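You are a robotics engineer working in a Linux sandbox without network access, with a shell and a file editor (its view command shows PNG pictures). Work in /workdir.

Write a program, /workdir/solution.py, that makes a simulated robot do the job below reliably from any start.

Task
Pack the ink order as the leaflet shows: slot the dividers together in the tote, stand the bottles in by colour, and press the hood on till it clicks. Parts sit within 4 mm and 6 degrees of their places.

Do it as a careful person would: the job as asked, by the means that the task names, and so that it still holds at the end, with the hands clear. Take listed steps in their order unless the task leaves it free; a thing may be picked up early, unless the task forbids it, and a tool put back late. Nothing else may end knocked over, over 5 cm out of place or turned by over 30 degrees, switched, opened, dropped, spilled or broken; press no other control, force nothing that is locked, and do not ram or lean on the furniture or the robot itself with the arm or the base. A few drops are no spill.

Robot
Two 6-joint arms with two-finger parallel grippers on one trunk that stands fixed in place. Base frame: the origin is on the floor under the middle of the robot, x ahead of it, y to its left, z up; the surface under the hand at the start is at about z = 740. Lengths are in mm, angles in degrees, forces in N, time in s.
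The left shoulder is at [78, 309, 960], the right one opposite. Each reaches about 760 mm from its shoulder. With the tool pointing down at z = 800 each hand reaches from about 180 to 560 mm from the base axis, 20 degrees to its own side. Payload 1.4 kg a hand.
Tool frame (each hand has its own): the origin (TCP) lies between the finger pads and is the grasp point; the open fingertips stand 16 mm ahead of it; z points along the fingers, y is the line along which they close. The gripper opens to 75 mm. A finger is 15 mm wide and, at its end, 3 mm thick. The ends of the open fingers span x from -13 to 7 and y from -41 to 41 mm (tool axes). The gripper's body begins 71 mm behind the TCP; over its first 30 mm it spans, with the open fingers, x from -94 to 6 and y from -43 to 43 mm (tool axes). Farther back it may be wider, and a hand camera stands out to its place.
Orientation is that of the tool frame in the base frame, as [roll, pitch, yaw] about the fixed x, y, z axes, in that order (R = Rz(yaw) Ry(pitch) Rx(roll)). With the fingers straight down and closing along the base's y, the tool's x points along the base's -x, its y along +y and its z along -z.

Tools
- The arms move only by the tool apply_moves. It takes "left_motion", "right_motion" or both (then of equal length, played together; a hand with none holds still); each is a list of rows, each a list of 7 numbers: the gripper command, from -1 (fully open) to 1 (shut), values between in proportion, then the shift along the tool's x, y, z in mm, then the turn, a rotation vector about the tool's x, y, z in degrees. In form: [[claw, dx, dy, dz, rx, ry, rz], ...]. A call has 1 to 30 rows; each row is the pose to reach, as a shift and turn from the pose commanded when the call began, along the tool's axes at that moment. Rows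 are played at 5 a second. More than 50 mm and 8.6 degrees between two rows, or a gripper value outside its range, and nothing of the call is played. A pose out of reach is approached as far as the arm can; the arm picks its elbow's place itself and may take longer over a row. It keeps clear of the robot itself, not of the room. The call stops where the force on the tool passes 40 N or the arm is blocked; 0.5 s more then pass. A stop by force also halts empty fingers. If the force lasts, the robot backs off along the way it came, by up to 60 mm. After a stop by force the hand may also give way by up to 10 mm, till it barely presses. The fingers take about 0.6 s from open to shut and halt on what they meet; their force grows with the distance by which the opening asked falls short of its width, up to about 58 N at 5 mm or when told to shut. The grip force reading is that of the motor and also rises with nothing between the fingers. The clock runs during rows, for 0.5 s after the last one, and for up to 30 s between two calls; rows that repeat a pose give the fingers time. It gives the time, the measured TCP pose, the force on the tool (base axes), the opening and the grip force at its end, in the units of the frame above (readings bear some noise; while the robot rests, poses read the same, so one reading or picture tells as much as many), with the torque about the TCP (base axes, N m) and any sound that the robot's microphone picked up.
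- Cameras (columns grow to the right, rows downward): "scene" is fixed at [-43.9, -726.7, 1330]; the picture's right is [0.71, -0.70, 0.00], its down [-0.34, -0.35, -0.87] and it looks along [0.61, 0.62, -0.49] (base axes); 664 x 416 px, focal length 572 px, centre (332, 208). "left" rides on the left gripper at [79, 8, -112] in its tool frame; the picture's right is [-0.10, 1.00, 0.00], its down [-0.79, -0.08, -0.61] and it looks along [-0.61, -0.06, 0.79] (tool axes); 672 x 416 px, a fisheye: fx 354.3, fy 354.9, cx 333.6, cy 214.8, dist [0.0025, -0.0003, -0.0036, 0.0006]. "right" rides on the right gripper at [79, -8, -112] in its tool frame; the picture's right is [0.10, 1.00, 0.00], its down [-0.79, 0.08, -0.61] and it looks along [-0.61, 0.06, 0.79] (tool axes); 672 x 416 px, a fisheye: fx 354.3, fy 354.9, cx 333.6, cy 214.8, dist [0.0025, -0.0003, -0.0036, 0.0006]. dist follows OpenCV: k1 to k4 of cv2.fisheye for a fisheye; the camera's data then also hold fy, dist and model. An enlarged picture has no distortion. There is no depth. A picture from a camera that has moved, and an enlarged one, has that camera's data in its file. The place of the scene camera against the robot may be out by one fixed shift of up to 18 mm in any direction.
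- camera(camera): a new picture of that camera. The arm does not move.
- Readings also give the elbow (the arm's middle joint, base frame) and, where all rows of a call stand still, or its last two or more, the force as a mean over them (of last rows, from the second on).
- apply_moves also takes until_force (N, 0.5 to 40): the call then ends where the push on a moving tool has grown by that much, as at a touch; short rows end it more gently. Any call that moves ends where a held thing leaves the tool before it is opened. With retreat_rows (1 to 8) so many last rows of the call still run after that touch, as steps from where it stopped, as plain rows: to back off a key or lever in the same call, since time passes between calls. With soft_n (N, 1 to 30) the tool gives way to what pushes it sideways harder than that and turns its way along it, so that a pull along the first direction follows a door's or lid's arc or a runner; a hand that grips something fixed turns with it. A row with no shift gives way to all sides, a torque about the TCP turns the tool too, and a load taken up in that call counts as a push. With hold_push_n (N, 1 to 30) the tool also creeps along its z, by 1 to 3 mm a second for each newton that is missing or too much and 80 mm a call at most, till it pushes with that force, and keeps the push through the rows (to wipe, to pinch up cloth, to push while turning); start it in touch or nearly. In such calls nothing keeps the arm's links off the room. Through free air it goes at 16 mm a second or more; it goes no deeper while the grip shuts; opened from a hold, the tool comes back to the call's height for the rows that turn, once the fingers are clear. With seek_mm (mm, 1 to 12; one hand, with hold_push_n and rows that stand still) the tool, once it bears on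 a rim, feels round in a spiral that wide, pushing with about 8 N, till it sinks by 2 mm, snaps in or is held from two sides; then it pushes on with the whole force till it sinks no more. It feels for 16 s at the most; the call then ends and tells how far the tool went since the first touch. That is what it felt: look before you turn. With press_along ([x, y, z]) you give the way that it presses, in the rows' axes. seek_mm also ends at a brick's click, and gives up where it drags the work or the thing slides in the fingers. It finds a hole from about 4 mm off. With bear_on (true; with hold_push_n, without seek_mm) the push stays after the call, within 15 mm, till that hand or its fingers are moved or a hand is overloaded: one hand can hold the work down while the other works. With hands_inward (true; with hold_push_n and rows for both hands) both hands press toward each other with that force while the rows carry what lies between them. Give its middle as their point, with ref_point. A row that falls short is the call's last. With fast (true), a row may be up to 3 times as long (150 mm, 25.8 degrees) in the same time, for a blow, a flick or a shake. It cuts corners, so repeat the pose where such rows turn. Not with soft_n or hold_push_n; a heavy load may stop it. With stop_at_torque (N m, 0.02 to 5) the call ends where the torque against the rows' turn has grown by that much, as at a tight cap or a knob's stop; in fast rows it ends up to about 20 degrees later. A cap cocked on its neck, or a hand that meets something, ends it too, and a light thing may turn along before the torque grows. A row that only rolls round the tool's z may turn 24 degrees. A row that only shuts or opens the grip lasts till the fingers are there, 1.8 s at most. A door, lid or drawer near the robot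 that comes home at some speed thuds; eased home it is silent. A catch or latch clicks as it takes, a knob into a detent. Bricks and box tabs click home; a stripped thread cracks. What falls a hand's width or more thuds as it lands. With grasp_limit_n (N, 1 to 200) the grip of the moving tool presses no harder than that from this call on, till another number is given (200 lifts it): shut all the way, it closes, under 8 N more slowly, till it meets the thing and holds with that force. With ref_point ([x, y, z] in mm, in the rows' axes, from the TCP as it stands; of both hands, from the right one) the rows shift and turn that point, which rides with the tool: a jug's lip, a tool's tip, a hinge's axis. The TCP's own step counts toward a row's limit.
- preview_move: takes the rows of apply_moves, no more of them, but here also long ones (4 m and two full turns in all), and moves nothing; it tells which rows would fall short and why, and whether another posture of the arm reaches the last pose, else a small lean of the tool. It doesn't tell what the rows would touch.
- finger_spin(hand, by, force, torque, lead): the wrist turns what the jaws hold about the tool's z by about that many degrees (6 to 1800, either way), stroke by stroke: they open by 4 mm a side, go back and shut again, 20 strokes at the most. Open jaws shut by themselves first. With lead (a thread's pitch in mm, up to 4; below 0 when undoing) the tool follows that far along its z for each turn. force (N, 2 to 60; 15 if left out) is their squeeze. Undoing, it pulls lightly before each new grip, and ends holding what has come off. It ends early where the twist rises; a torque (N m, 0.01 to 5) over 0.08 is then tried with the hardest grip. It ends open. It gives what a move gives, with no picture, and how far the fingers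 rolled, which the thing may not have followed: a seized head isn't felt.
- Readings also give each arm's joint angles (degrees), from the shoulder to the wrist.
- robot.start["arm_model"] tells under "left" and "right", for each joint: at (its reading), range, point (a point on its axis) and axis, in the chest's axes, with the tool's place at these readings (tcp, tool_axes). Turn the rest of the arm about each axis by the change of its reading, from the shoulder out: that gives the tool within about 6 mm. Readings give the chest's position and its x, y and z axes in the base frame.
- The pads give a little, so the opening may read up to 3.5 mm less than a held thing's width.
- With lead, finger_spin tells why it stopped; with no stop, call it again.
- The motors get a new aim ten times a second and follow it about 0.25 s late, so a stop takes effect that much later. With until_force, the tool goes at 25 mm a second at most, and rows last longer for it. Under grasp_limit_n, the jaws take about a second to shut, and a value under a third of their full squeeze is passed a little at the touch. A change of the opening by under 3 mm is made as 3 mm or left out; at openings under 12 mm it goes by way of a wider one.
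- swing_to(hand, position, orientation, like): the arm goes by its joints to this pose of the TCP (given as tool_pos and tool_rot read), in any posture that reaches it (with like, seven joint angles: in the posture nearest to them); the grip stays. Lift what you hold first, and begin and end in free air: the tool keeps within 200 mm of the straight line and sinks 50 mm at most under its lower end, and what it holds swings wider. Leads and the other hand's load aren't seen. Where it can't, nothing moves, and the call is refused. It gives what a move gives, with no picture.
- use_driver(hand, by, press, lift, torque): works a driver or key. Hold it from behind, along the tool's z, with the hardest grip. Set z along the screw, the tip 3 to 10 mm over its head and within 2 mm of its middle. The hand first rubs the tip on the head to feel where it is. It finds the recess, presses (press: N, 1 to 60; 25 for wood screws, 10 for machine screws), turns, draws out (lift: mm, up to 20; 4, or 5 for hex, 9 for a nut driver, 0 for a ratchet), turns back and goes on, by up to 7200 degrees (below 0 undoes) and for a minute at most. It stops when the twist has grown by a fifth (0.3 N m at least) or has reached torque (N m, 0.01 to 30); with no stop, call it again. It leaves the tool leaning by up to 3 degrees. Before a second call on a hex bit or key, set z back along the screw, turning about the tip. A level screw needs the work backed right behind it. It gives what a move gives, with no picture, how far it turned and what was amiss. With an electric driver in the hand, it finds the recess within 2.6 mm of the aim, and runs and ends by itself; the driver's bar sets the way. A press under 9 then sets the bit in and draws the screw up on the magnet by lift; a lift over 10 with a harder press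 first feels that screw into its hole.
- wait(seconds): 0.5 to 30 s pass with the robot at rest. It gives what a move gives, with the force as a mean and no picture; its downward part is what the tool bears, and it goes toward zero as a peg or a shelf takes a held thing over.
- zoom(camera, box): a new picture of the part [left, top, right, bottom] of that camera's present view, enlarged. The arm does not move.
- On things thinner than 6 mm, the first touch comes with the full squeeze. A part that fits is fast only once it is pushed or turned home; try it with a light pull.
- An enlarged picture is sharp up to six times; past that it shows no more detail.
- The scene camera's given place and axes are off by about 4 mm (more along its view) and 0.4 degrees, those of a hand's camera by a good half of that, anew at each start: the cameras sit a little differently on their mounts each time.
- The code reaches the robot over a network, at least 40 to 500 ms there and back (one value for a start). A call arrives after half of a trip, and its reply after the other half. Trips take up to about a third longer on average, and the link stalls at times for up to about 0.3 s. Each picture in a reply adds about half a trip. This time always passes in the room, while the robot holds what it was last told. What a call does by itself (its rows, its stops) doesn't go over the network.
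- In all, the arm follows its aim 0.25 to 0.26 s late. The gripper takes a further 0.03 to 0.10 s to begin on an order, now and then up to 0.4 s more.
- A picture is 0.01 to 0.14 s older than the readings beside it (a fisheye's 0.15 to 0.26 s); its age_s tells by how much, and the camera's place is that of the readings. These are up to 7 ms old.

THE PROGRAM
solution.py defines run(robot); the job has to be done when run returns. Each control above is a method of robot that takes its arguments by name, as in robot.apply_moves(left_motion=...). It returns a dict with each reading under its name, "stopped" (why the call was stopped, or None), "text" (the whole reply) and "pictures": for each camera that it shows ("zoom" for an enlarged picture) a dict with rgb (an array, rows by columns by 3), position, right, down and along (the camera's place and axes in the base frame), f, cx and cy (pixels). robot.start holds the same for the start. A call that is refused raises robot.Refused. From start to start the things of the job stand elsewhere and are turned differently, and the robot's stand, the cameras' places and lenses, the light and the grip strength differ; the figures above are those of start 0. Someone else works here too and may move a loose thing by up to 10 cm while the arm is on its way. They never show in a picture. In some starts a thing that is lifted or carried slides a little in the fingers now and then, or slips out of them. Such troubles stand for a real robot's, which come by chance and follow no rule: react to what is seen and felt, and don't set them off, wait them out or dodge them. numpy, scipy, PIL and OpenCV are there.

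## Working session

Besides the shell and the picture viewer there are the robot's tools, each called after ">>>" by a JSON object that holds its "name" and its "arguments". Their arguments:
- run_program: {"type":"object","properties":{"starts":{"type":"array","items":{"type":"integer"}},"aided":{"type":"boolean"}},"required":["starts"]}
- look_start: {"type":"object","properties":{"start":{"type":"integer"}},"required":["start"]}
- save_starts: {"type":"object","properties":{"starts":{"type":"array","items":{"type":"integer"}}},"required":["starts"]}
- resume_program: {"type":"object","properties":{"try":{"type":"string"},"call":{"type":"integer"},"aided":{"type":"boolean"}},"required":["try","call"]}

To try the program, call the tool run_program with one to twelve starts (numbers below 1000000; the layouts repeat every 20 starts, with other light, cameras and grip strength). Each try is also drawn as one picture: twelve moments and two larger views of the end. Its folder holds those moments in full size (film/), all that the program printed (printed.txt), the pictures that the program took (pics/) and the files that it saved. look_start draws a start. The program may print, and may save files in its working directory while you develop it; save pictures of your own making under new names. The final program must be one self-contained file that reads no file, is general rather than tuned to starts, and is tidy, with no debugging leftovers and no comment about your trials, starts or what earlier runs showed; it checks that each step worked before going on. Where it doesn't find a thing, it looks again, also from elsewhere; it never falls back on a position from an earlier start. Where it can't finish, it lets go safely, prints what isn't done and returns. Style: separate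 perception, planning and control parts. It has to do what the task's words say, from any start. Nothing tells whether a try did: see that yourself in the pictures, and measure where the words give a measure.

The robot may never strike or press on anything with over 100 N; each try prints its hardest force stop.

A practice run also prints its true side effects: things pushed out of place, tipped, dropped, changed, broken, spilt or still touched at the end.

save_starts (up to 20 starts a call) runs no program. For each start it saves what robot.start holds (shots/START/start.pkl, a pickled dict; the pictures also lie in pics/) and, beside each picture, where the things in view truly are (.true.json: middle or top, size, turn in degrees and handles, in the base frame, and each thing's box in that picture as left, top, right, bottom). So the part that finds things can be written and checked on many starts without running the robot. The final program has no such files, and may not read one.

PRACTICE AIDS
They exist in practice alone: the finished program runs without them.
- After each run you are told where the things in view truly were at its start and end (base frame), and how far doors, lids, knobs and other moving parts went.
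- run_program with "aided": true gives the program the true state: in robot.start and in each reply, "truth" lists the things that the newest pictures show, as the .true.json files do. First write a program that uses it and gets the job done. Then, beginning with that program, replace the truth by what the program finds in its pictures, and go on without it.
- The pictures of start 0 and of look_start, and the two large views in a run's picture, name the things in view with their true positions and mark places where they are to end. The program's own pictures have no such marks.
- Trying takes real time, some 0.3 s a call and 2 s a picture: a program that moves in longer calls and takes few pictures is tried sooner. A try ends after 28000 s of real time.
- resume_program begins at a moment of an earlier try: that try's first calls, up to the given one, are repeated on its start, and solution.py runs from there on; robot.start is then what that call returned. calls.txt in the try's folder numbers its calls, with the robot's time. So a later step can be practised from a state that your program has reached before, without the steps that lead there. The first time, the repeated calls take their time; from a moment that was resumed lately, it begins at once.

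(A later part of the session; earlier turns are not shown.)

```bash
cd /workdir && ls . src dev tmp runs && wc -l src/*.py
```

```text
.:
dev
pics
runs
shots
solution.py
src
start0
tmp

dev:
crop.py
dl.py
ex1.py
ex2.py
ex3.py
ex4.py
ex5.py
exlib.py
kin.py
show.py

runs:
002_start1
003_start2
004_start2
005_start2
006_start9
007_start0
007_start1
007_start2
007_start3
007_start4
007_start5
007_start6
007_start7
007_start8
007_start9
008_start10
008_start11
008_start12
008_start13
008_start14
008_start15
008_start16
008_start17
008_start18
008_start19
009_start17
009_start2
009_start9
010_start2
010_start9

src:
10_geometry.py
20_models.py
25_kinematics.py
30_vision.py
40_scene.py
50_planning.py
60_control.py

tmp:
X.pkl
a.png
b.png
ba.py
cal.py
cal2.py
cal3.py
cal4.py
data.pkl
fits0.pkl
fits1.pkl
g.py
hoods.pkl
k.py
m0.png
m1.png
m2.png
m3.png
mont.py
o0
o1
t1.py
t10.py
t2.py
t3.py
t4.py
t5.py
t6.py
t7.py
t8.py
t9.py
tr.py
  196 src/10_geometry.py
  134 src/20_models.py
   63 src/25_kinematics.py
  270 src/30_vision.py
  190 src/40_scene.py
  151 src/50_planning.py
  143 src/60_control.py
 1147 total
```

```bash
cd /workdir && cat src/0*.py src/10_geometry.py src/20_models.py
```

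```text
import itertools
from dataclasses import dataclass, field

import cv2
import numpy as np
from scipy.ndimage import distance_transform_edt
from scipy.optimize import least_squares
from scipy.spatial import ConvexHull
from scipy.spatial.transform import Rotation

# =============================================================================
# Geometry.  Lengths are in mm, angles in degrees, poses are 4 x 4 matrices.
# =============================================================================

UP = np.array([0.0, 0.0, 1.0])


def turn(vector):
    """Rotation matrix of a rotation vector."""
    return cv2.Rodrigues(np.radians(np.asarray(vector, float)))[0]


def turn_of(matrix):
    """Rotation vector of a rotation matrix."""
    return Rotation.from_matrix(matrix[:3, :3]).as_rotvec(degrees=True)


def pose(position=(0, 0, 0), rotation=None):
    result = np.eye(4)
    result[:3, 3] = position
    if rotation is not None:
        result[:3, :3] = rotation
    return result


def upright(position, yaw=0.0):
    return pose(position, turn([0, 0, yaw]))


def yaw_of(frame):
    return np.degrees(np.arctan2(frame[1, 0], frame[0, 0]))


def inverse(frame):
    return pose(-frame[:3, :3].T @ frame[:3, 3], frame[:3, :3].T)


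def apply(frame, points):
    return np.asarray(points, float) @ frame[:3, :3].T + frame[:3, 3]


def nudge(frame, step):
    """The frame after a shift and a turn along its own axes."""
    return frame @ pose(step[:3], turn(step[3:]))


def offset(start, end):
    """The shift and turn, along the axes of start, that lead to end."""
    change = inverse(start) @ end
    return np.r_[change[:3, 3], turn_of(change)]


def shifted(frame, shift):
    return pose(shift) @ frame


def turned_about(frame, point, rotation_vector):
    return pose(point) @ pose(rotation=turn(rotation_vector)) @ pose(-np.asarray(point)) @ frame


def slopes_of(function, size, step=1e-3):
    """The Jacobian at zero of a function of a vector."""
    here = function(np.zeros(size))
    return np.array([function(step * e) - here for e in np.eye(size)]).T / step


def nearest_rotation(columns):
    u, _, v = np.linalg.svd(np.array(columns, float).T)
    return u @ v


def unit(vectors):
    return vectors / (np.linalg.norm(vectors, axis=-1, keepdims=True) + 1e-12)


def angle_between(a, b):
    return np.degrees(np.arccos(np.clip(unit(a) @ unit(b), -1, 1)))


def wrap(angle, period=360.0):
    return (angle + period / 2) % period - period / 2


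def tool_rotation(heading, lean):
    """Fingers down and closing level, leaning forward along the heading."""
    return turn([0, 0, heading]) @ turn([0, -lean, 0]) @ np.diag([-1.0, 1.0, -1.0])


class Solid:
    """A convex piece of one material: its bounding planes and its edges."""

    def __init__(self, corners, material, edged=True):
        self.corners = np.array(corners, float)
        self.material = material
        hull = ConvexHull(self.corners)
        self.planes = np.unique(hull.equations.round(5), axis=0)
        self.edges = []
        for face, others in enumerate(hull.neighbors if edged else []):
            for other in others[others > face]:
                if hull.equations[face, :3] @ hull.equations[other, :3] < 0.98:
                    ends = np.intersect1d(hull.simplices[face], hull.simplices[other])
                    self.edges.append(self.corners[ends])


def block(xs, ys, zs, material, edged=True):
    return Solid(list(itertools.product(xs, ys, zs)), material, edged)


class Body:
    """A rigid thing, made of convex solids."""

    def __init__(self, solids):
        self.solids = solids
        self.materials = np.array([solid.material for solid in solids])
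        most = max(len(solid.planes) for solid in solids)
        self.planes = np.array([np.resize(s.planes, (most, 4)) for s in solids], np.float32)
        self.corners = np.vstack([solid.corners for solid in solids])
        self.middle = (self.corners.min(0) + self.corners.max(0)) / 2
        self.radius = np.linalg.norm(self.corners - self.middle, axis=1).max()

    def outline(self, eye, spacing):
        """Points along the edges, with the edges' directions."""
        points, directions = [np.zeros((0, 3))], [np.zeros((0, 3))]
        for start, end in (edge for solid in self.solids for edge in solid.edges):
            length = np.linalg.norm(end - start)
            if length > 2.5:
                count = int(np.ceil(length / spacing))
                points.append(start + np.outer((np.arange(count) + 0.5) / count, end - start))
                directions.append(np.tile((end - start) / length, (count, 1)))
        return np.vstack(points), np.vstack(directions)

    def hit(self, eye, rays):
        """Distance, material and face normal where unit rays first meet the body."""
        distance = np.full(len(rays), np.inf)
        material = np.zeros(len(rays), int)
        normal = np.zeros((len(rays), 3))
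        to_middle = self.middle - eye
        ahead = np.maximum(rays @ to_middle, 0)
        near = np.flatnonzero(to_middle @ to_middle - ahead ** 2 < self.radius ** 2)
        if len(near):
            height = self.planes[..., :3] @ eye.astype(np.float32) + self.planes[..., 3]
            slope = self.planes[..., :3] @ rays[near].T.astype(np.float32) + np.float32(1e-9)
            crossing = -height[..., None] / slope
            entries = np.where(slope < 0, crossing, np.float32(-np.inf))
            entry = entries.max(1)
            leave = np.where(slope > 0, crossing, np.float32(np.inf)).min(1)
            entry[(entry > leave) | (entry < 0)] = np.inf
            first, index = entry.argmin(0), np.arange(len(near))
            distance[near] = entry[first, index]
            material[near] = self.materials[first]
            normal[near] = self.planes[first, entries[first, :, index].argmax(1), :3]
        return distance, material, normal

    def clearance(self, points):
        """A lower bound on each point's distance from the body; negative inside."""
        heights = self.planes[..., :3] @ points.T.astype(np.float32) + self.planes[..., 3:]
        return heights.max(1).min(0)


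class RoundBody(Body):
    """A body turned about its z axis, from bands (r0, z0, r1, z1, material)."""

    def __init__(self, bands, sides=20):
        self.bands = bands
        angles = np.linspace(0, 2 * np.pi, sides, endpoint=False)
        ring = np.c_[np.cos(angles), np.sin(angles)] / np.cos(np.pi / sides) ** 0.5
        super().__init__([
            Solid([[*(r * p), z] for r, z in ((r0, z0), (r1, z1)) for p in ring], material, False)
            for r0, z0, r1, z1, material in bands])

    def outline(self, eye, spacing):
        points, directions = [], []
        for r, z in {end for band in self.bands for end in (band[:2], band[2:4])}:
            angles = np.linspace(0, 2 * np.pi, int(2 * np.pi * r / spacing), endpoint=False)
            points.append(np.c_[r * np.cos(angles), r * np.sin(angles), np.full(len(angles), z)])
            directions.append(np.c_[-np.sin(angles), np.cos(angles), 0 * angles])
        for r0, z0, r1, z1, _ in self.bands:
            grazing = (r0 + (r1 - r0) / (z1 - z0) * (eye[2] - z0)) / (np.hypot(*eye[:2]) + 1e-9)
            count = int(np.ceil((z1 - z0) / spacing))
            for side in (-1, 1) if abs(grazing) < 1 else ():
                angle = np.arctan2(eye[1], eye[0]) + side * np.arccos(grazing)
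                start, end = (np.array([r * np.cos(angle), r * np.sin(angle), z])
                              for r, z in ((r0, z0), (r1, z1)))
                points.append(start + np.outer((np.arange(count) + 0.5) / count, end - start))
                directions.append(np.tile(unit(end - start), (count, 1)))
        return np.vstack(points), np.vstack(directions)


# =============================================================================
# The shapes of the things and of the hand.
# =============================================================================

OTHER, HAND, PLASTIC, WOOD, CARD, LABEL, BLACK, BLUE, RED, YELLOW, CLEAR, GREEN = range(12)

TABLE = 740.0
TOTE_INSIDE = (74.5, 99.5)      # half sizes; the tote's y axis is its long one
TOTE_FLOOR, TOTE_RIM, TOTE_FLANGE = 7.6, 61.9, 49.2
PITCH = 50.0                    # from cell to cell
LONG, SHORT, DIVIDER_HEIGHT = 197.0, 147.0, 72.0
RACK_FLOOR, RACK_PITCH, RACK_BARS = 6.0, 38.0, 24.0
BOTTLE_RADIUS, BOTTLE_HEIGHT, CAP_RADIUS = 21.5, 102.0, 13.0
HOOD_SIZE = (105.5, 80.6, 67.0)  # half length, half width, height
HANDLE_SIZE = (33.3, 7.2, 24.0)
FULL_OPENING = 75.0
# Sections of a finger in the tool frame: z, x from, x to, thickness.
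FINGER = np.array([(16, -8, 4, 2.5), (0, -24, 5, 5.5), (-30, -55, 5.5, 14.5), (-58, -95, 6, 23)])


def tote_body():
    """The tote in its wooden nest, standing on the origin."""
    (a, b), wall = TOTE_INSIDE, 3.05
    solids = [block((-94.35, 94.35), (-119.3, 119.3), (0, 4.5), WOOD),
              block((-a - wall, a + wall), (-b - wall, b + wall), (4.5, TOTE_FLOOR), PLASTIC),
              block((-a - wall - 0.2, -a - wall), (-60.1, 60.1), (13.5, 37.5), LABEL)]
    section = [(0, TOTE_FLOOR), (wall, TOTE_FLOOR), (wall, 58.85), (0.8, TOTE_RIM), (0, TOTE_RIM)]
    rib = [(2, TOTE_FLOOR), (5.25, TOTE_FLOOR), (5.25, 61.1), (4.95, 61.1), (2, 55.8)]
    flange = (TOTE_FLANGE - 4.6, TOTE_FLANGE)
    for s in (-1, 1):
        solids += [
            Solid([(s * (a + d), e * (b + d), z) for d, z in section for e in (-1, 1)], PLASTIC),
            Solid([(e * (a + d), s * (b + d), z) for d, z in section for e in (-1, 1)], PLASTIC),
            block((s * (a + wall), s * (a + 9)), (-b - wall, b + wall), flange, PLASTIC),
            block((-a - 9, a + 9), (s * (b + wall), s * (b + 9)), flange, PLASTIC)]
        for e in (-1, 1):
            solids += [block((e * 94.35, e * 78.85), (s * 103.8, s * 69.7), (4.5, 17.2), WOOD),
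                       block((e * 94.35, e * 44.75), (s * 119.3, s * 103.8), (4.5, 17.2), WOOD)]
            solids += [Solid([(e * PITCH / 2 + k * d, s * y, z) for d, z in rib for y in (b, b - 6)],
                             PLASTIC) for k in (-1, 1)]
    return Body(solids)


def divider_body(length):
    """A divider along x, standing on the origin: long with slots up, short with slots down."""
    slots = (-PITCH, 0, PITCH) if length == LONG else (-PITCH / 2, PITCH / 2)
    cuts, root, top = [-length / 2, *slots, length / 2], 35.3, DIVIDER_HEIGHT

    def flank(x, side):
        if x not in slots:
            return [(x, root), (x, top)]
        return [(x + 2 * side, root), (x + 2 * side, top - 6.2), (x + 5 * side, top)]

    faces = [[(x, z) for x in (cuts[0], cuts[-1]) for z in (0, root)]]
    faces += [flank(left, 1) + flank(right, -1) for left, right in zip(cuts, cuts[1:])]
    return Body([Solid([(x, y, z if length == LONG else top - z) for x, z in face for y in (-1.5, 1.5)],
                       CARD) for face in faces])


def rack_body():
    """The empty rack, standing on the origin; its grooves run along x."""
    solids = [block((-61, 61), (-95, 95), (0, RACK_FLOOR), WOOD)]
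    solids += [block((-60, 60), (y + 2 * s, y + 12 * s), (RACK_FLOOR, RACK_BARS), WOOD)
               for y in RACK_PITCH * np.arange(-2, 3) for s in (-1, 1)]
    return Body(solids)


def bottle_body(colour):
    r = BOTTLE_RADIUS
    return RoundBody([(r, 0, r, 24.4, colour), (21.85, 24.4, 21.85, 49.6, LABEL),
                      (r, 49.6, r, 68, colour), (r, 68, 10, 82, colour),
                      (CAP_RADIUS, 82, CAP_RADIUS, BOTTLE_HEIGHT, colour)])


def hood_body(walls):
    """The hood along x, standing on the origin.  Pictures hardly show its walls."""
    (a, b, top), (c, d, high) = HOOD_SIZE, HANDLE_SIZE
    return Body([block((-c, c), (-d, d), (top, top + high), YELLOW),
                 block((-a, a), (-b, b), (0 if walls else top - 0.3, top), CLEAR)])


def hand_body(opening, margin=0.0):
    """Fingers, body and wrist in the tool frame, grown by a margin."""
    half, m = opening / 2, margin
    wide = max(43, half + 24) + m
    sections = (FINGER + [[m, 0, 0, 0], [0] * 4, [0] * 4, [0] * 4]).tolist()
    solids = [block((-95 - m, 7 + m), (-wide, wide), (-92, -56 + m), HAND, False),
              block((-86, -14 + m), (-30 - m, 30 + m), (-200, -92), HAND, False)]
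    for s in (-1, 1):
        solids += [Solid([(x, s * y, z) for z, x0, x1, thick in pair
                          for x in (x0 - m, x1 + m) for y in (half - m, half + thick + m)], HAND, False)
                   for pair in zip(sections, sections[1:])]
    return Body(solids)


def hand_probes(opening):
    """Points on the fingers, and on the rest of the hand, for telling what it would touch."""
    half, wide = opening / 2, max(43, opening / 2 + 24)
    fingers = [(x, s * y, z) for z in (16, 8, 0, -8, -18, -30, -44) for s in (-1, 1)
               for x0, x1, thick in [[np.interp(-z, -FINGER[:, 0], FINGER[:, k]) for k in (1, 2, 3)]]
               for x in np.linspace(x0, x1, 3) for y in (half, half + thick)]
    rest = [(x, y, z) for x in (-95, -60, -25, 7) for y in np.linspace(-wide, wide, 5) for z in (-58, -92)]
    rest += list(itertools.product((73, 88, 102), (-20, 0, 20), (-137, -123, -109)))
    rest += [(x, 0, -123) for x in (15, 35, 55)]
    rest += [(-44 + 38 * np.cos(a), 38 * np.sin(a), z) for a in np.arange(6) * np.pi / 3
             for z in (-130, -180, -240)]
    return np.array(fingers), np.array(rest, float)


def joined(parts):
    """One body of several (body, pose) pairs."""
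    return Body([Solid(apply(frame, solid.corners), solid.material)
                 for body, frame in parts for solid in body.solids])


TOTE, RACK = tote_body(), rack_body()
DIVIDERS = {length: divider_body(length) for length in (LONG, SHORT)}
BOTTLES = {colour: bottle_body(colour) for colour in (BLACK, BLUE, RED)}
RACK_LENGTHS = (SHORT, SHORT, SHORT, LONG, LONG)
RACK_PLACES = [pose([0, RACK_PITCH * (i - 2), RACK_FLOOR]) for i in range(5)]
FULL_RACK = joined([(RACK, np.eye(4))] + [(DIVIDERS[n], p) for n, p in zip(RACK_LENGTHS, RACK_PLACES)])
HOOD, HOOD_HULL = hood_body(walls=False), hood_body(walls=True)
HANDLE = Body(HOOD.solids[:1])
BOTTLE_HULL = RoundBody([(22, 0, 22, 74, OTHER), (14, 74, 14, BOTTLE_HEIGHT, OTHER)], sides=8)
TOTE_HULL = Body(
    [block((-95, 95), (-120, 120), (0, 18), OTHER)]
    + [block((74.5 * s, 83.5 * s), (-108.5, 108.5), (0, TOTE_RIM), OTHER) for s in (-1, 1)]
    + [block((-83.5, 83.5), (93.5 * s, 108.5 * s), (0, TOTE_RIM), OTHER) for s in (-1, 1)])
RACK_HULL = Body([block((-61, 61), (-95, 95), (0, RACK_BARS), OTHER)])
# The room that the leaflet may take up, in the tote's frame.
LEAFLET_HULL = Body([Solid([(x, y, z) for x, z in ((125, 0), (215, 270), (400, 0), (400, 270))
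                            for y in (-240, 240)], OTHER)])cat: 'src/0*.py': No such file or directory
```

```bash
cd /workdir && cat src/25_kinematics.py src/30_vision.py
```

```text
# =============================================================================
# The arms' kinematics.
# =============================================================================

class Linkage:
    """One arm: a swivel, three parallel joints, a sideways wrist joint and a roll."""

    def __init__(self, start, side):
        model = start["arm_model"][side]
        used = np.linalg.norm(model["axis"], axis=1) > 0.5
        self.at, self.limits = np.array(model["at"])[used], np.array(model["range"])[used]
        self.points = np.array(model["point"])[used] + start["chest position"]
        self.axes = unit(np.array(model["axis"])[used])
        self.tool = pose(np.add(model["tcp"], start["chest position"]), nearest_rotation(model["tool_axes"]))
        _, shoulder, elbow, pitch, swing, roll = self.points
        wrist = roll + self.axes[5] * ((swing - roll) @ self.axes[5])
        self.wrist = apply(inverse(self.tool), wrist)
        self.lengths = np.linalg.norm(np.diff([shoulder, elbow, pitch, wrist], axis=0), axis=1)
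        angles = self._angles(self.tool)[0]
        self.signs = np.sign(wrap(self._angles(self.forward(self.at + 1)[0])[0] - angles))
        self.zero = self.at - self.signs * angles

    def forward(self, joints):
        """The tool's pose, and each joint's point and axis."""
        frame, points, axes = np.eye(4), [], []
        for point, axis, change in zip(self.points, self.axes, joints - self.at):
            points.append(apply(frame, point))
            axes.append(frame[:3, :3] @ axis)
            rotation = turn(axis * change)
            frame = frame @ pose(point - rotation @ point, rotation)
        return frame @ self.tool, np.array(points), np.array(axes)

    def _angles(self, tools):
        upper, lower, hand = self.lengths
        x, z = tools[..., :3, 0], tools[..., :3, 2]
        wrist = tools[..., :3, :3] @ self.wrist + tools[..., :3, 3]
        out = unit((wrist - self.points[0]) * [1, 1, 0])
        left = np.cross(UP, out)
        link = unit(z - left * np.sum(z * left, -1, keepdims=True))
        span = wrist - hand * link - self.points[1, 2] * UP - self.points[0] * [1, 1, 0]
        ahead = np.sum(span * out, -1) - np.hypot(*(self.points[1] - self.points[0])[:2])
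        far = np.hypot(ahead, span[..., 2])
        bend = np.arccos(np.clip((far ** 2 - upper ** 2 - lower ** 2) / (2 * upper * lower), -1, 1))
        shoulder = np.arctan2(ahead, span[..., 2]) - np.arctan2(lower * np.sin(bend),
                                                                upper + lower * np.cos(bend))
        pitch = np.pi / 2 - np.arctan2(link[..., 2], np.sum(link * out, -1))
        across = np.cross(link, left)
        angles = [np.arctan2(out[..., 1], out[..., 0]), shoulder, bend, pitch - shoulder - bend,
                  np.arcsin(np.sum(z * left, -1)),
                  np.arctan2(np.sum(np.cross(x, across) * z, -1), -np.sum(x * across, -1))]
        return np.degrees(np.stack(angles, -1)), upper + lower - far

    def solve(self, tools):
        """The joint angles for tool poses, and the reach that is left, in mm."""
        angles, slack = self._angles(np.asarray(tools))
        return wrap(self.signs * angles + self.zero), slack

    def room(self, joints):
        """The degrees left to the nearest joint limit, or to a nearly straight elbow."""
        to_limit = np.minimum(joints - self.limits[:, 0], self.limits[:, 1] - joints).min(-1)
        return np.minimum(to_limit - 2, joints[..., 2] - self.zero[2] - 8)


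# =============================================================================
# Perception, part 1: pictures, colours, and fitting shapes to their edges.
# =============================================================================

# For each material the range of log(red / green) and log(blue / green).
HUES = {
    PLASTIC: ((-0.36, 0.04), (0.00, 0.36)),
    WOOD: ((0.02, 0.75), (-0.80, -0.15)),
    CARD: ((-0.05, 0.55), (-0.85, -0.15)),
    LABEL: ((-0.20, 0.20), (-0.22, 0.18)),
    BLACK: ((-0.28, 0.22), (-0.25, 0.28)),
    BLUE: ((-1.50, -0.15), (0.42, 1.60)),
    RED: ((0.70, 3.00), (-0.50, 0.60)),
    YELLOW: ((0.00, 0.45), (-3.00, -0.80)),
    GREEN: ((-0.70, -0.20), (-0.48, -0.08)),
}


def likeness(rgb, material):
    """How well colours agree with a material, from 0 to 1."""
    if material not in HUES:
        return np.ones(rgb.shape[:-1], np.float32)
    logs = np.log(rgb + np.float32(6))
    miss = 0
    for channel, (low, high) in zip((0, 2), HUES[material]):
        hue = logs[..., channel] - logs[..., 1]
        miss = miss + (hue - np.clip(hue, low, high)) ** 2
    return np.exp(-miss / np.float32(2 * 0.06 ** 2))


class View:
    """A picture with its camera.  Points are given in the camera's frame."""

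    def __init__(self, picture):
        self.rgb = picture["rgb"].astype(np.float32)
        axes = nearest_rotation([picture[name] for name in ("right", "down", "along")])
        self.camera = pose(picture["position"], axes)
        self.focal = np.array([picture["f"], picture.get("fy", picture["f"])])
        self.centre = np.array([picture["cx"], picture["cy"]]) - 0.5
        self.fisheye = picture.get("model") == "fisheye"
        self.distortion = np.array(picture["dist"] if self.fisheye else np.zeros(4), float)
        self.size = np.array(self.rgb.shape[1::-1])
        self._likeness = {}

    def _bend(self, angle):
        return 1 + sum(k * angle ** (2 * i + 2) for i, k in enumerate(self.distortion))

    def project(self, points):
        points = np.asarray(points, float)
        if not self.fisheye:
            return points[..., :2] / np.maximum(points[..., 2:], 1e-3) * self.focal + self.centre
        angle = np.arctan2(np.linalg.norm(points[..., :2], axis=-1, keepdims=True), points[..., 2:])
        return unit(points[..., :2]) * angle * self._bend(angle) * self.focal + self.centre

    def rays(self, pixels):
        flat = (np.asarray(pixels, float) - self.centre) / self.focal
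        if not self.fisheye:
            return unit(np.concatenate([flat, np.ones_like(flat[..., :1])], -1))
        bent = np.linalg.norm(flat, axis=-1, keepdims=True)
        angle = bent / self._bend(bent)
        return np.concatenate([unit(flat) * np.sin(angle), np.cos(angle)], -1)

    def contains(self, pixels, border=0):
        return np.all((pixels >= border) & (pixels <= self.size - 1 - border), axis=-1)

    def sample(self, pixels):
        """Colours at an array of (rows, columns, 2) pixel places."""
        return cv2.remap(self.rgb, pixels.astype(np.float32), None, cv2.INTER_LINEAR,
                         borderMode=cv2.BORDER_REPLICATE)

    def likeness_at(self, pixels, material, blur):
        """The likeness to a material round (rows, columns, 2) pixel places."""
        if (material, blur) not in self._likeness:
            half = cv2.resize(self.rgb, None, fx=0.5, fy=0.5, interpolation=cv2.INTER_AREA)
            self._likeness[material, blur] = cv2.GaussianBlur(likeness(half, material), (0, 0), blur / 2)
        return cv2.remap(self._likeness[material, blur], (pixels / 2 - 0.25).astype(np.float32), None,
                         cv2.INTER_LINEAR, borderValue=0.3)


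def trace(placed, rays):
    """What rays from the camera meet among (body, pose in the camera's frame) pairs."""
    distance = np.full(len(rays), 1e5)
    material, owner = np.full(len(rays), OTHER), np.full(len(rays), -1)
    normal = np.zeros((len(rays), 3))
    for index, (body, frame) in enumerate(placed):
        found = body.hit(inverse(frame)[:3, 3], rays @ frame[:3, :3])
        nearer = found[0] < distance
        distance[nearer], material[nearer], owner[nearer] = found[0][nearer], found[1][nearer], index
        normal[nearer] = found[2][nearer] @ frame[:3, :3].T
    return distance, material, normal, owner


class EdgeSet:
    """The visible edge points of one body, and the picture's edges that may be theirs."""

    CANDIDATES = 6

    def __init__(self, view, placed, index, reach, spacing=4.0):
        self.view, self.index = view, index
        self._predict(placed, spacing)
        self._search(reach)

    def _predict(self, placed, spacing):
        view, (body, frame) = self.view, placed[self.index]
        points, directions = body.outline(inverse(frame)[:3, 3], spacing)
        seen = apply(frame, points)
        pixels = view.project(seen)
        along = view.project(apply(frame, points + 0.5 * directions)) - pixels
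        keep = view.contains(pixels, 5) & (seen[:, 2] > 5) & (np.linalg.norm(along, axis=1) > 0.15)
        keep[keep] = trace(placed, unit(seen[keep]))[0] > np.linalg.norm(seen[keep], axis=1) - 1.5
        points, seen, pixels = points[keep], seen[keep], pixels[keep]
        across = unit(along[keep]) @ np.array([[0.0, 1.0], [-1.0, 0.0]])
        rays = [view.rays(pixels + step * across) for step in (-3.0, -1.0, 1.0, 3.0)]
        depth, material, normal, owner = (
            part.reshape(4, len(points), *part.shape[1:]) for part in trace(placed, np.vstack(rays)))

        def step_between(i, j):
            gap = np.abs(np.sum((rays[j] * depth[j][:, None] - rays[i] * depth[i][:, None]) * normal[i], 1))
            return (gap > 4) & ((owner[i] >= 0) | (owner[j] >= 0)) | (material[i] != material[j])

        def crease_between(i, j):
            return np.linalg.norm(normal[i] - normal[j], axis=1) > 0.45

        crowded = step_between(0, 1) | step_between(2, 3)
        busy = crease_between(0, 1) | crease_between(2, 3)
        keep = ~crowded & (step_between(1, 2) | crease_between(1, 2) & ~busy)
        keep &= (material != HAND).all(0) & (owner[1:3] == self.index).any(0)
        _, first = np.unique(np.round(points[keep] / 0.3), axis=0, return_index=True)
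        keep = np.flatnonzero(keep)[first]
        self.points, self.pixels, self.across = points[keep], pixels[keep], across[keep]
        self.sides = material[1:3, keep]
        self.scale = view.focal[0] / np.linalg.norm(seen[keep], axis=1)

    def _search(self, reach):
        count = len(self.points)
        self.places, self.merits = np.zeros((2, count, self.CANDIDATES))
        if not count:
            return
        half = int(np.clip(reach * np.median(self.scale), 5, 70))
        steps = np.arange(-half - 2, half + 3.0)
        line = self.pixels[:, None] + steps[:, None] * self.across[:, None]
        along = self.across[:, None, ::-1] * [1, -1]
        profile = np.mean([self.view.sample(line + k * along) for k in (-2.4, -0.8, 0.8, 2.4)], 0)
        slope = np.linalg.norm(profile[:, 2:] - profile[:, :-2], axis=2)
        before, here, after = slope[:, :-2], slope[:, 1:-1], slope[:, 2:]
        sides = profile[:, :-4], profile[:, 4:]
        contrast = np.maximum(here - 2.0, 0) / (8 + 0.1 * profile[:, 2:-2].mean(2))
        merit = contrast / (contrast + 0.6) * ((here >= before) & (here > after))
        merit *= self.view.contains(line[:, 2:-2], 2)
        for colours, materials in zip(sides, self.sides):
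            for material in np.unique(materials):
                rows = materials == material
                merit[rows] *= 0.05 + 0.95 * likeness(colours[rows], material)
        peak = steps[2:-2] + np.clip(0.5 * (after - before) / (2 * here - before - after + 1e-6), -1, 1)
        best = np.argsort(-merit, axis=1)[:, :self.CANDIDATES]
        self.merits = np.take_along_axis(merit, best, 1)
        self.places = np.take_along_axis(peak, best, 1)

    def moved(self, frame):
        """How far each point has moved across its edge, in pixels, with the body at frame."""
        return np.sum((self.view.project(apply(frame, self.points)) - self.pixels) * self.across, 1)

    def pull(self, frame, blur):
        """For each point the way to its likeliest edge, and a weight."""
        sigma = np.maximum(blur * self.scale, 0.8)[:, None]
        gaps = self.places - self.moved(frame)[:, None]
        belief = self.merits * np.exp(-0.5 * (gaps / sigma) ** 2)
        total = belief.sum(1)
        return (belief * gaps).sum(1) / (total + 1e-9), total / (total + 0.15) / sigma[:, 0] ** 2

    def support(self, frame):
        """For each point the merit of the edge that it lies on."""
        gaps = self.places - self.moved(frame)[:, None]
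        return (self.merits * np.exp(-0.5 * (gaps / 1.2) ** 2)).max(1, initial=0)


@dataclass
class Fit:
    frame: np.ndarray      # the body's pose in the camera's frame
    support: float         # the mean merit of the edges under its outline, 0 to 1
    points: int
    doubt: np.ndarray      # the covariance of its shift and turn


def fit_body(view, body, expected, spread, others=(), reach=8.0, start=None, spacing=4.0):
    """Fit one body to the picture's edges, among other bodies that may hide it.

    spread is the doubt about the expected pose: standard deviations of the shift
    and turn along the body's axes, or their covariance.  reach is how far its
    outline may be from the picture's, in mm.
    """
    spread = np.asarray(spread, float)
    prior = np.linalg.inv(spread) if spread.ndim == 2 else np.diag(spread ** -2.0)
    frame, information = expected if start is None else start, prior
    while True:
        edges = EdgeSet(view, [(body, frame), *others], 0, reach, spacing)
        if len(edges.points) < 8:
            return Fit(frame, 0.0, len(edges.points), np.linalg.inv(prior))
        for blur in reach * np.array([0.5, 0.35, 0.25, 0.18, 0.12, 0.12]):
            gaps, weights = edges.pull(frame, blur)
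            now = edges.moved(frame)
            slopes = np.array([edges.moved(nudge(frame, 0.01 * e)) - now for e in np.eye(6)]) / 0.01
            weights = weights * spacing / 12.0
            information = prior + (slopes * weights) @ slopes.T
            wish = slopes @ (weights * gaps) + prior @ offset(frame, expected)
            frame = nudge(frame, np.linalg.solve(information, wish))
        if reach < 2.0:
            return Fit(frame, float(edges.support(frame).mean()), len(edges.points),
                       np.linalg.inv(information))
        reach /= 2.5


def colour_probes(view, body, frame, others, step):
    """Points on the body with their materials, and points beside it, where these must be absent."""
    corners = view.project(apply(frame, body.corners))
    pitch = step * view.focal[0] / np.linalg.norm(apply(frame, body.middle))
    low = np.maximum(corners.min(0) - 4 * pitch, 0)
    high = np.minimum(corners.max(0) + 4 * pitch, view.size)
    if np.any(high - low < 4 * pitch):
        return np.zeros((0, 3)), np.zeros(0, int), np.zeros(0)
    grid = np.stack(np.meshgrid(*(np.arange(a, b, pitch) for a, b in zip(low, high))), -1)
    rays = view.rays(grid.reshape(-1, 2))
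    depth, material, _, owner = trace([(body, frame), *others], rays)
    inside = (owner == 0).reshape(grid.shape[:2])
    away, nearest = distance_transform_edt(~inside, return_indices=True)
    nearest = np.ravel_multi_index(nearest, inside.shape).ravel()
    keep = (away.ravel() < 3.1) & (owner <= 0) & inside.any()
    keep &= np.isin(material[nearest], list(HUES))
    points = apply(inverse(frame), rays * depth[nearest, None])
    return points[keep], material[nearest][keep], np.where(owner == 0, 1.0, -0.7)[keep]


def search_body(view, body, expected, spread, others=(), step=9.0, seed=0):
    """A rough pose from the colours alone: rounds of random guesses, each about the last one's best."""
    random = np.random.default_rng(seed)
    spread = np.asarray(spread, float)
    cloud = spread if spread.ndim == 2 else np.diag(spread ** 2)
    prior, mean = np.linalg.inv(cloud), np.zeros(6)
    for blur in (12, 9, 7, 5, 4, 3, 3, 2, 2, 2):
        frame = nudge(expected, mean)
        points, materials, weights = colour_probes(view, body, frame, others, step)
        if len(points) < 10:
            break
        steps = random.multivariate_normal(mean, cloud, 240)
        turns = Rotation.from_rotvec(steps[:, 3:], degrees=True).as_matrix()
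        pixels = view.project(apply(expected, points @ turns.transpose(0, 2, 1) + steps[:, None, :3]))
        score = -0.002 * np.sum(steps @ prior * steps, 1)
        for material in np.unique(materials):
            mine = materials == material
            share = weights[mine] / np.sqrt(mine.sum() * len(mine))
            score += view.likeness_at(pixels[:, mine], material, blur) @ share
        best = steps[np.argsort(-score)[:24]]
        cloud = 0.3 * cloud + 0.7 * (best - mean).T @ (best - mean) / len(best)
        mean = best.mean(0)
    return nudge(expected, mean)


def find_body(view, body, expected, spread, others=(), enough=0.5, tries=4, marker=None):
    """Fit a body where it is expected, and failing that wherever its colours show it to be."""
    best = fit_body(view, body, expected, spread, others)
    for seed in range(tries):
        if best.support >= enough and best.points >= 30:
            break
        marker = marker or body
        start = search_body(view, marker, expected, spread, others, min(9, marker.radius / 10), seed)
        fit = fit_body(view, body, expected, spread, others, start=start)
        best = max(best, fit, key=lambda found: found.support * min(found.points, 60))
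    return best
```

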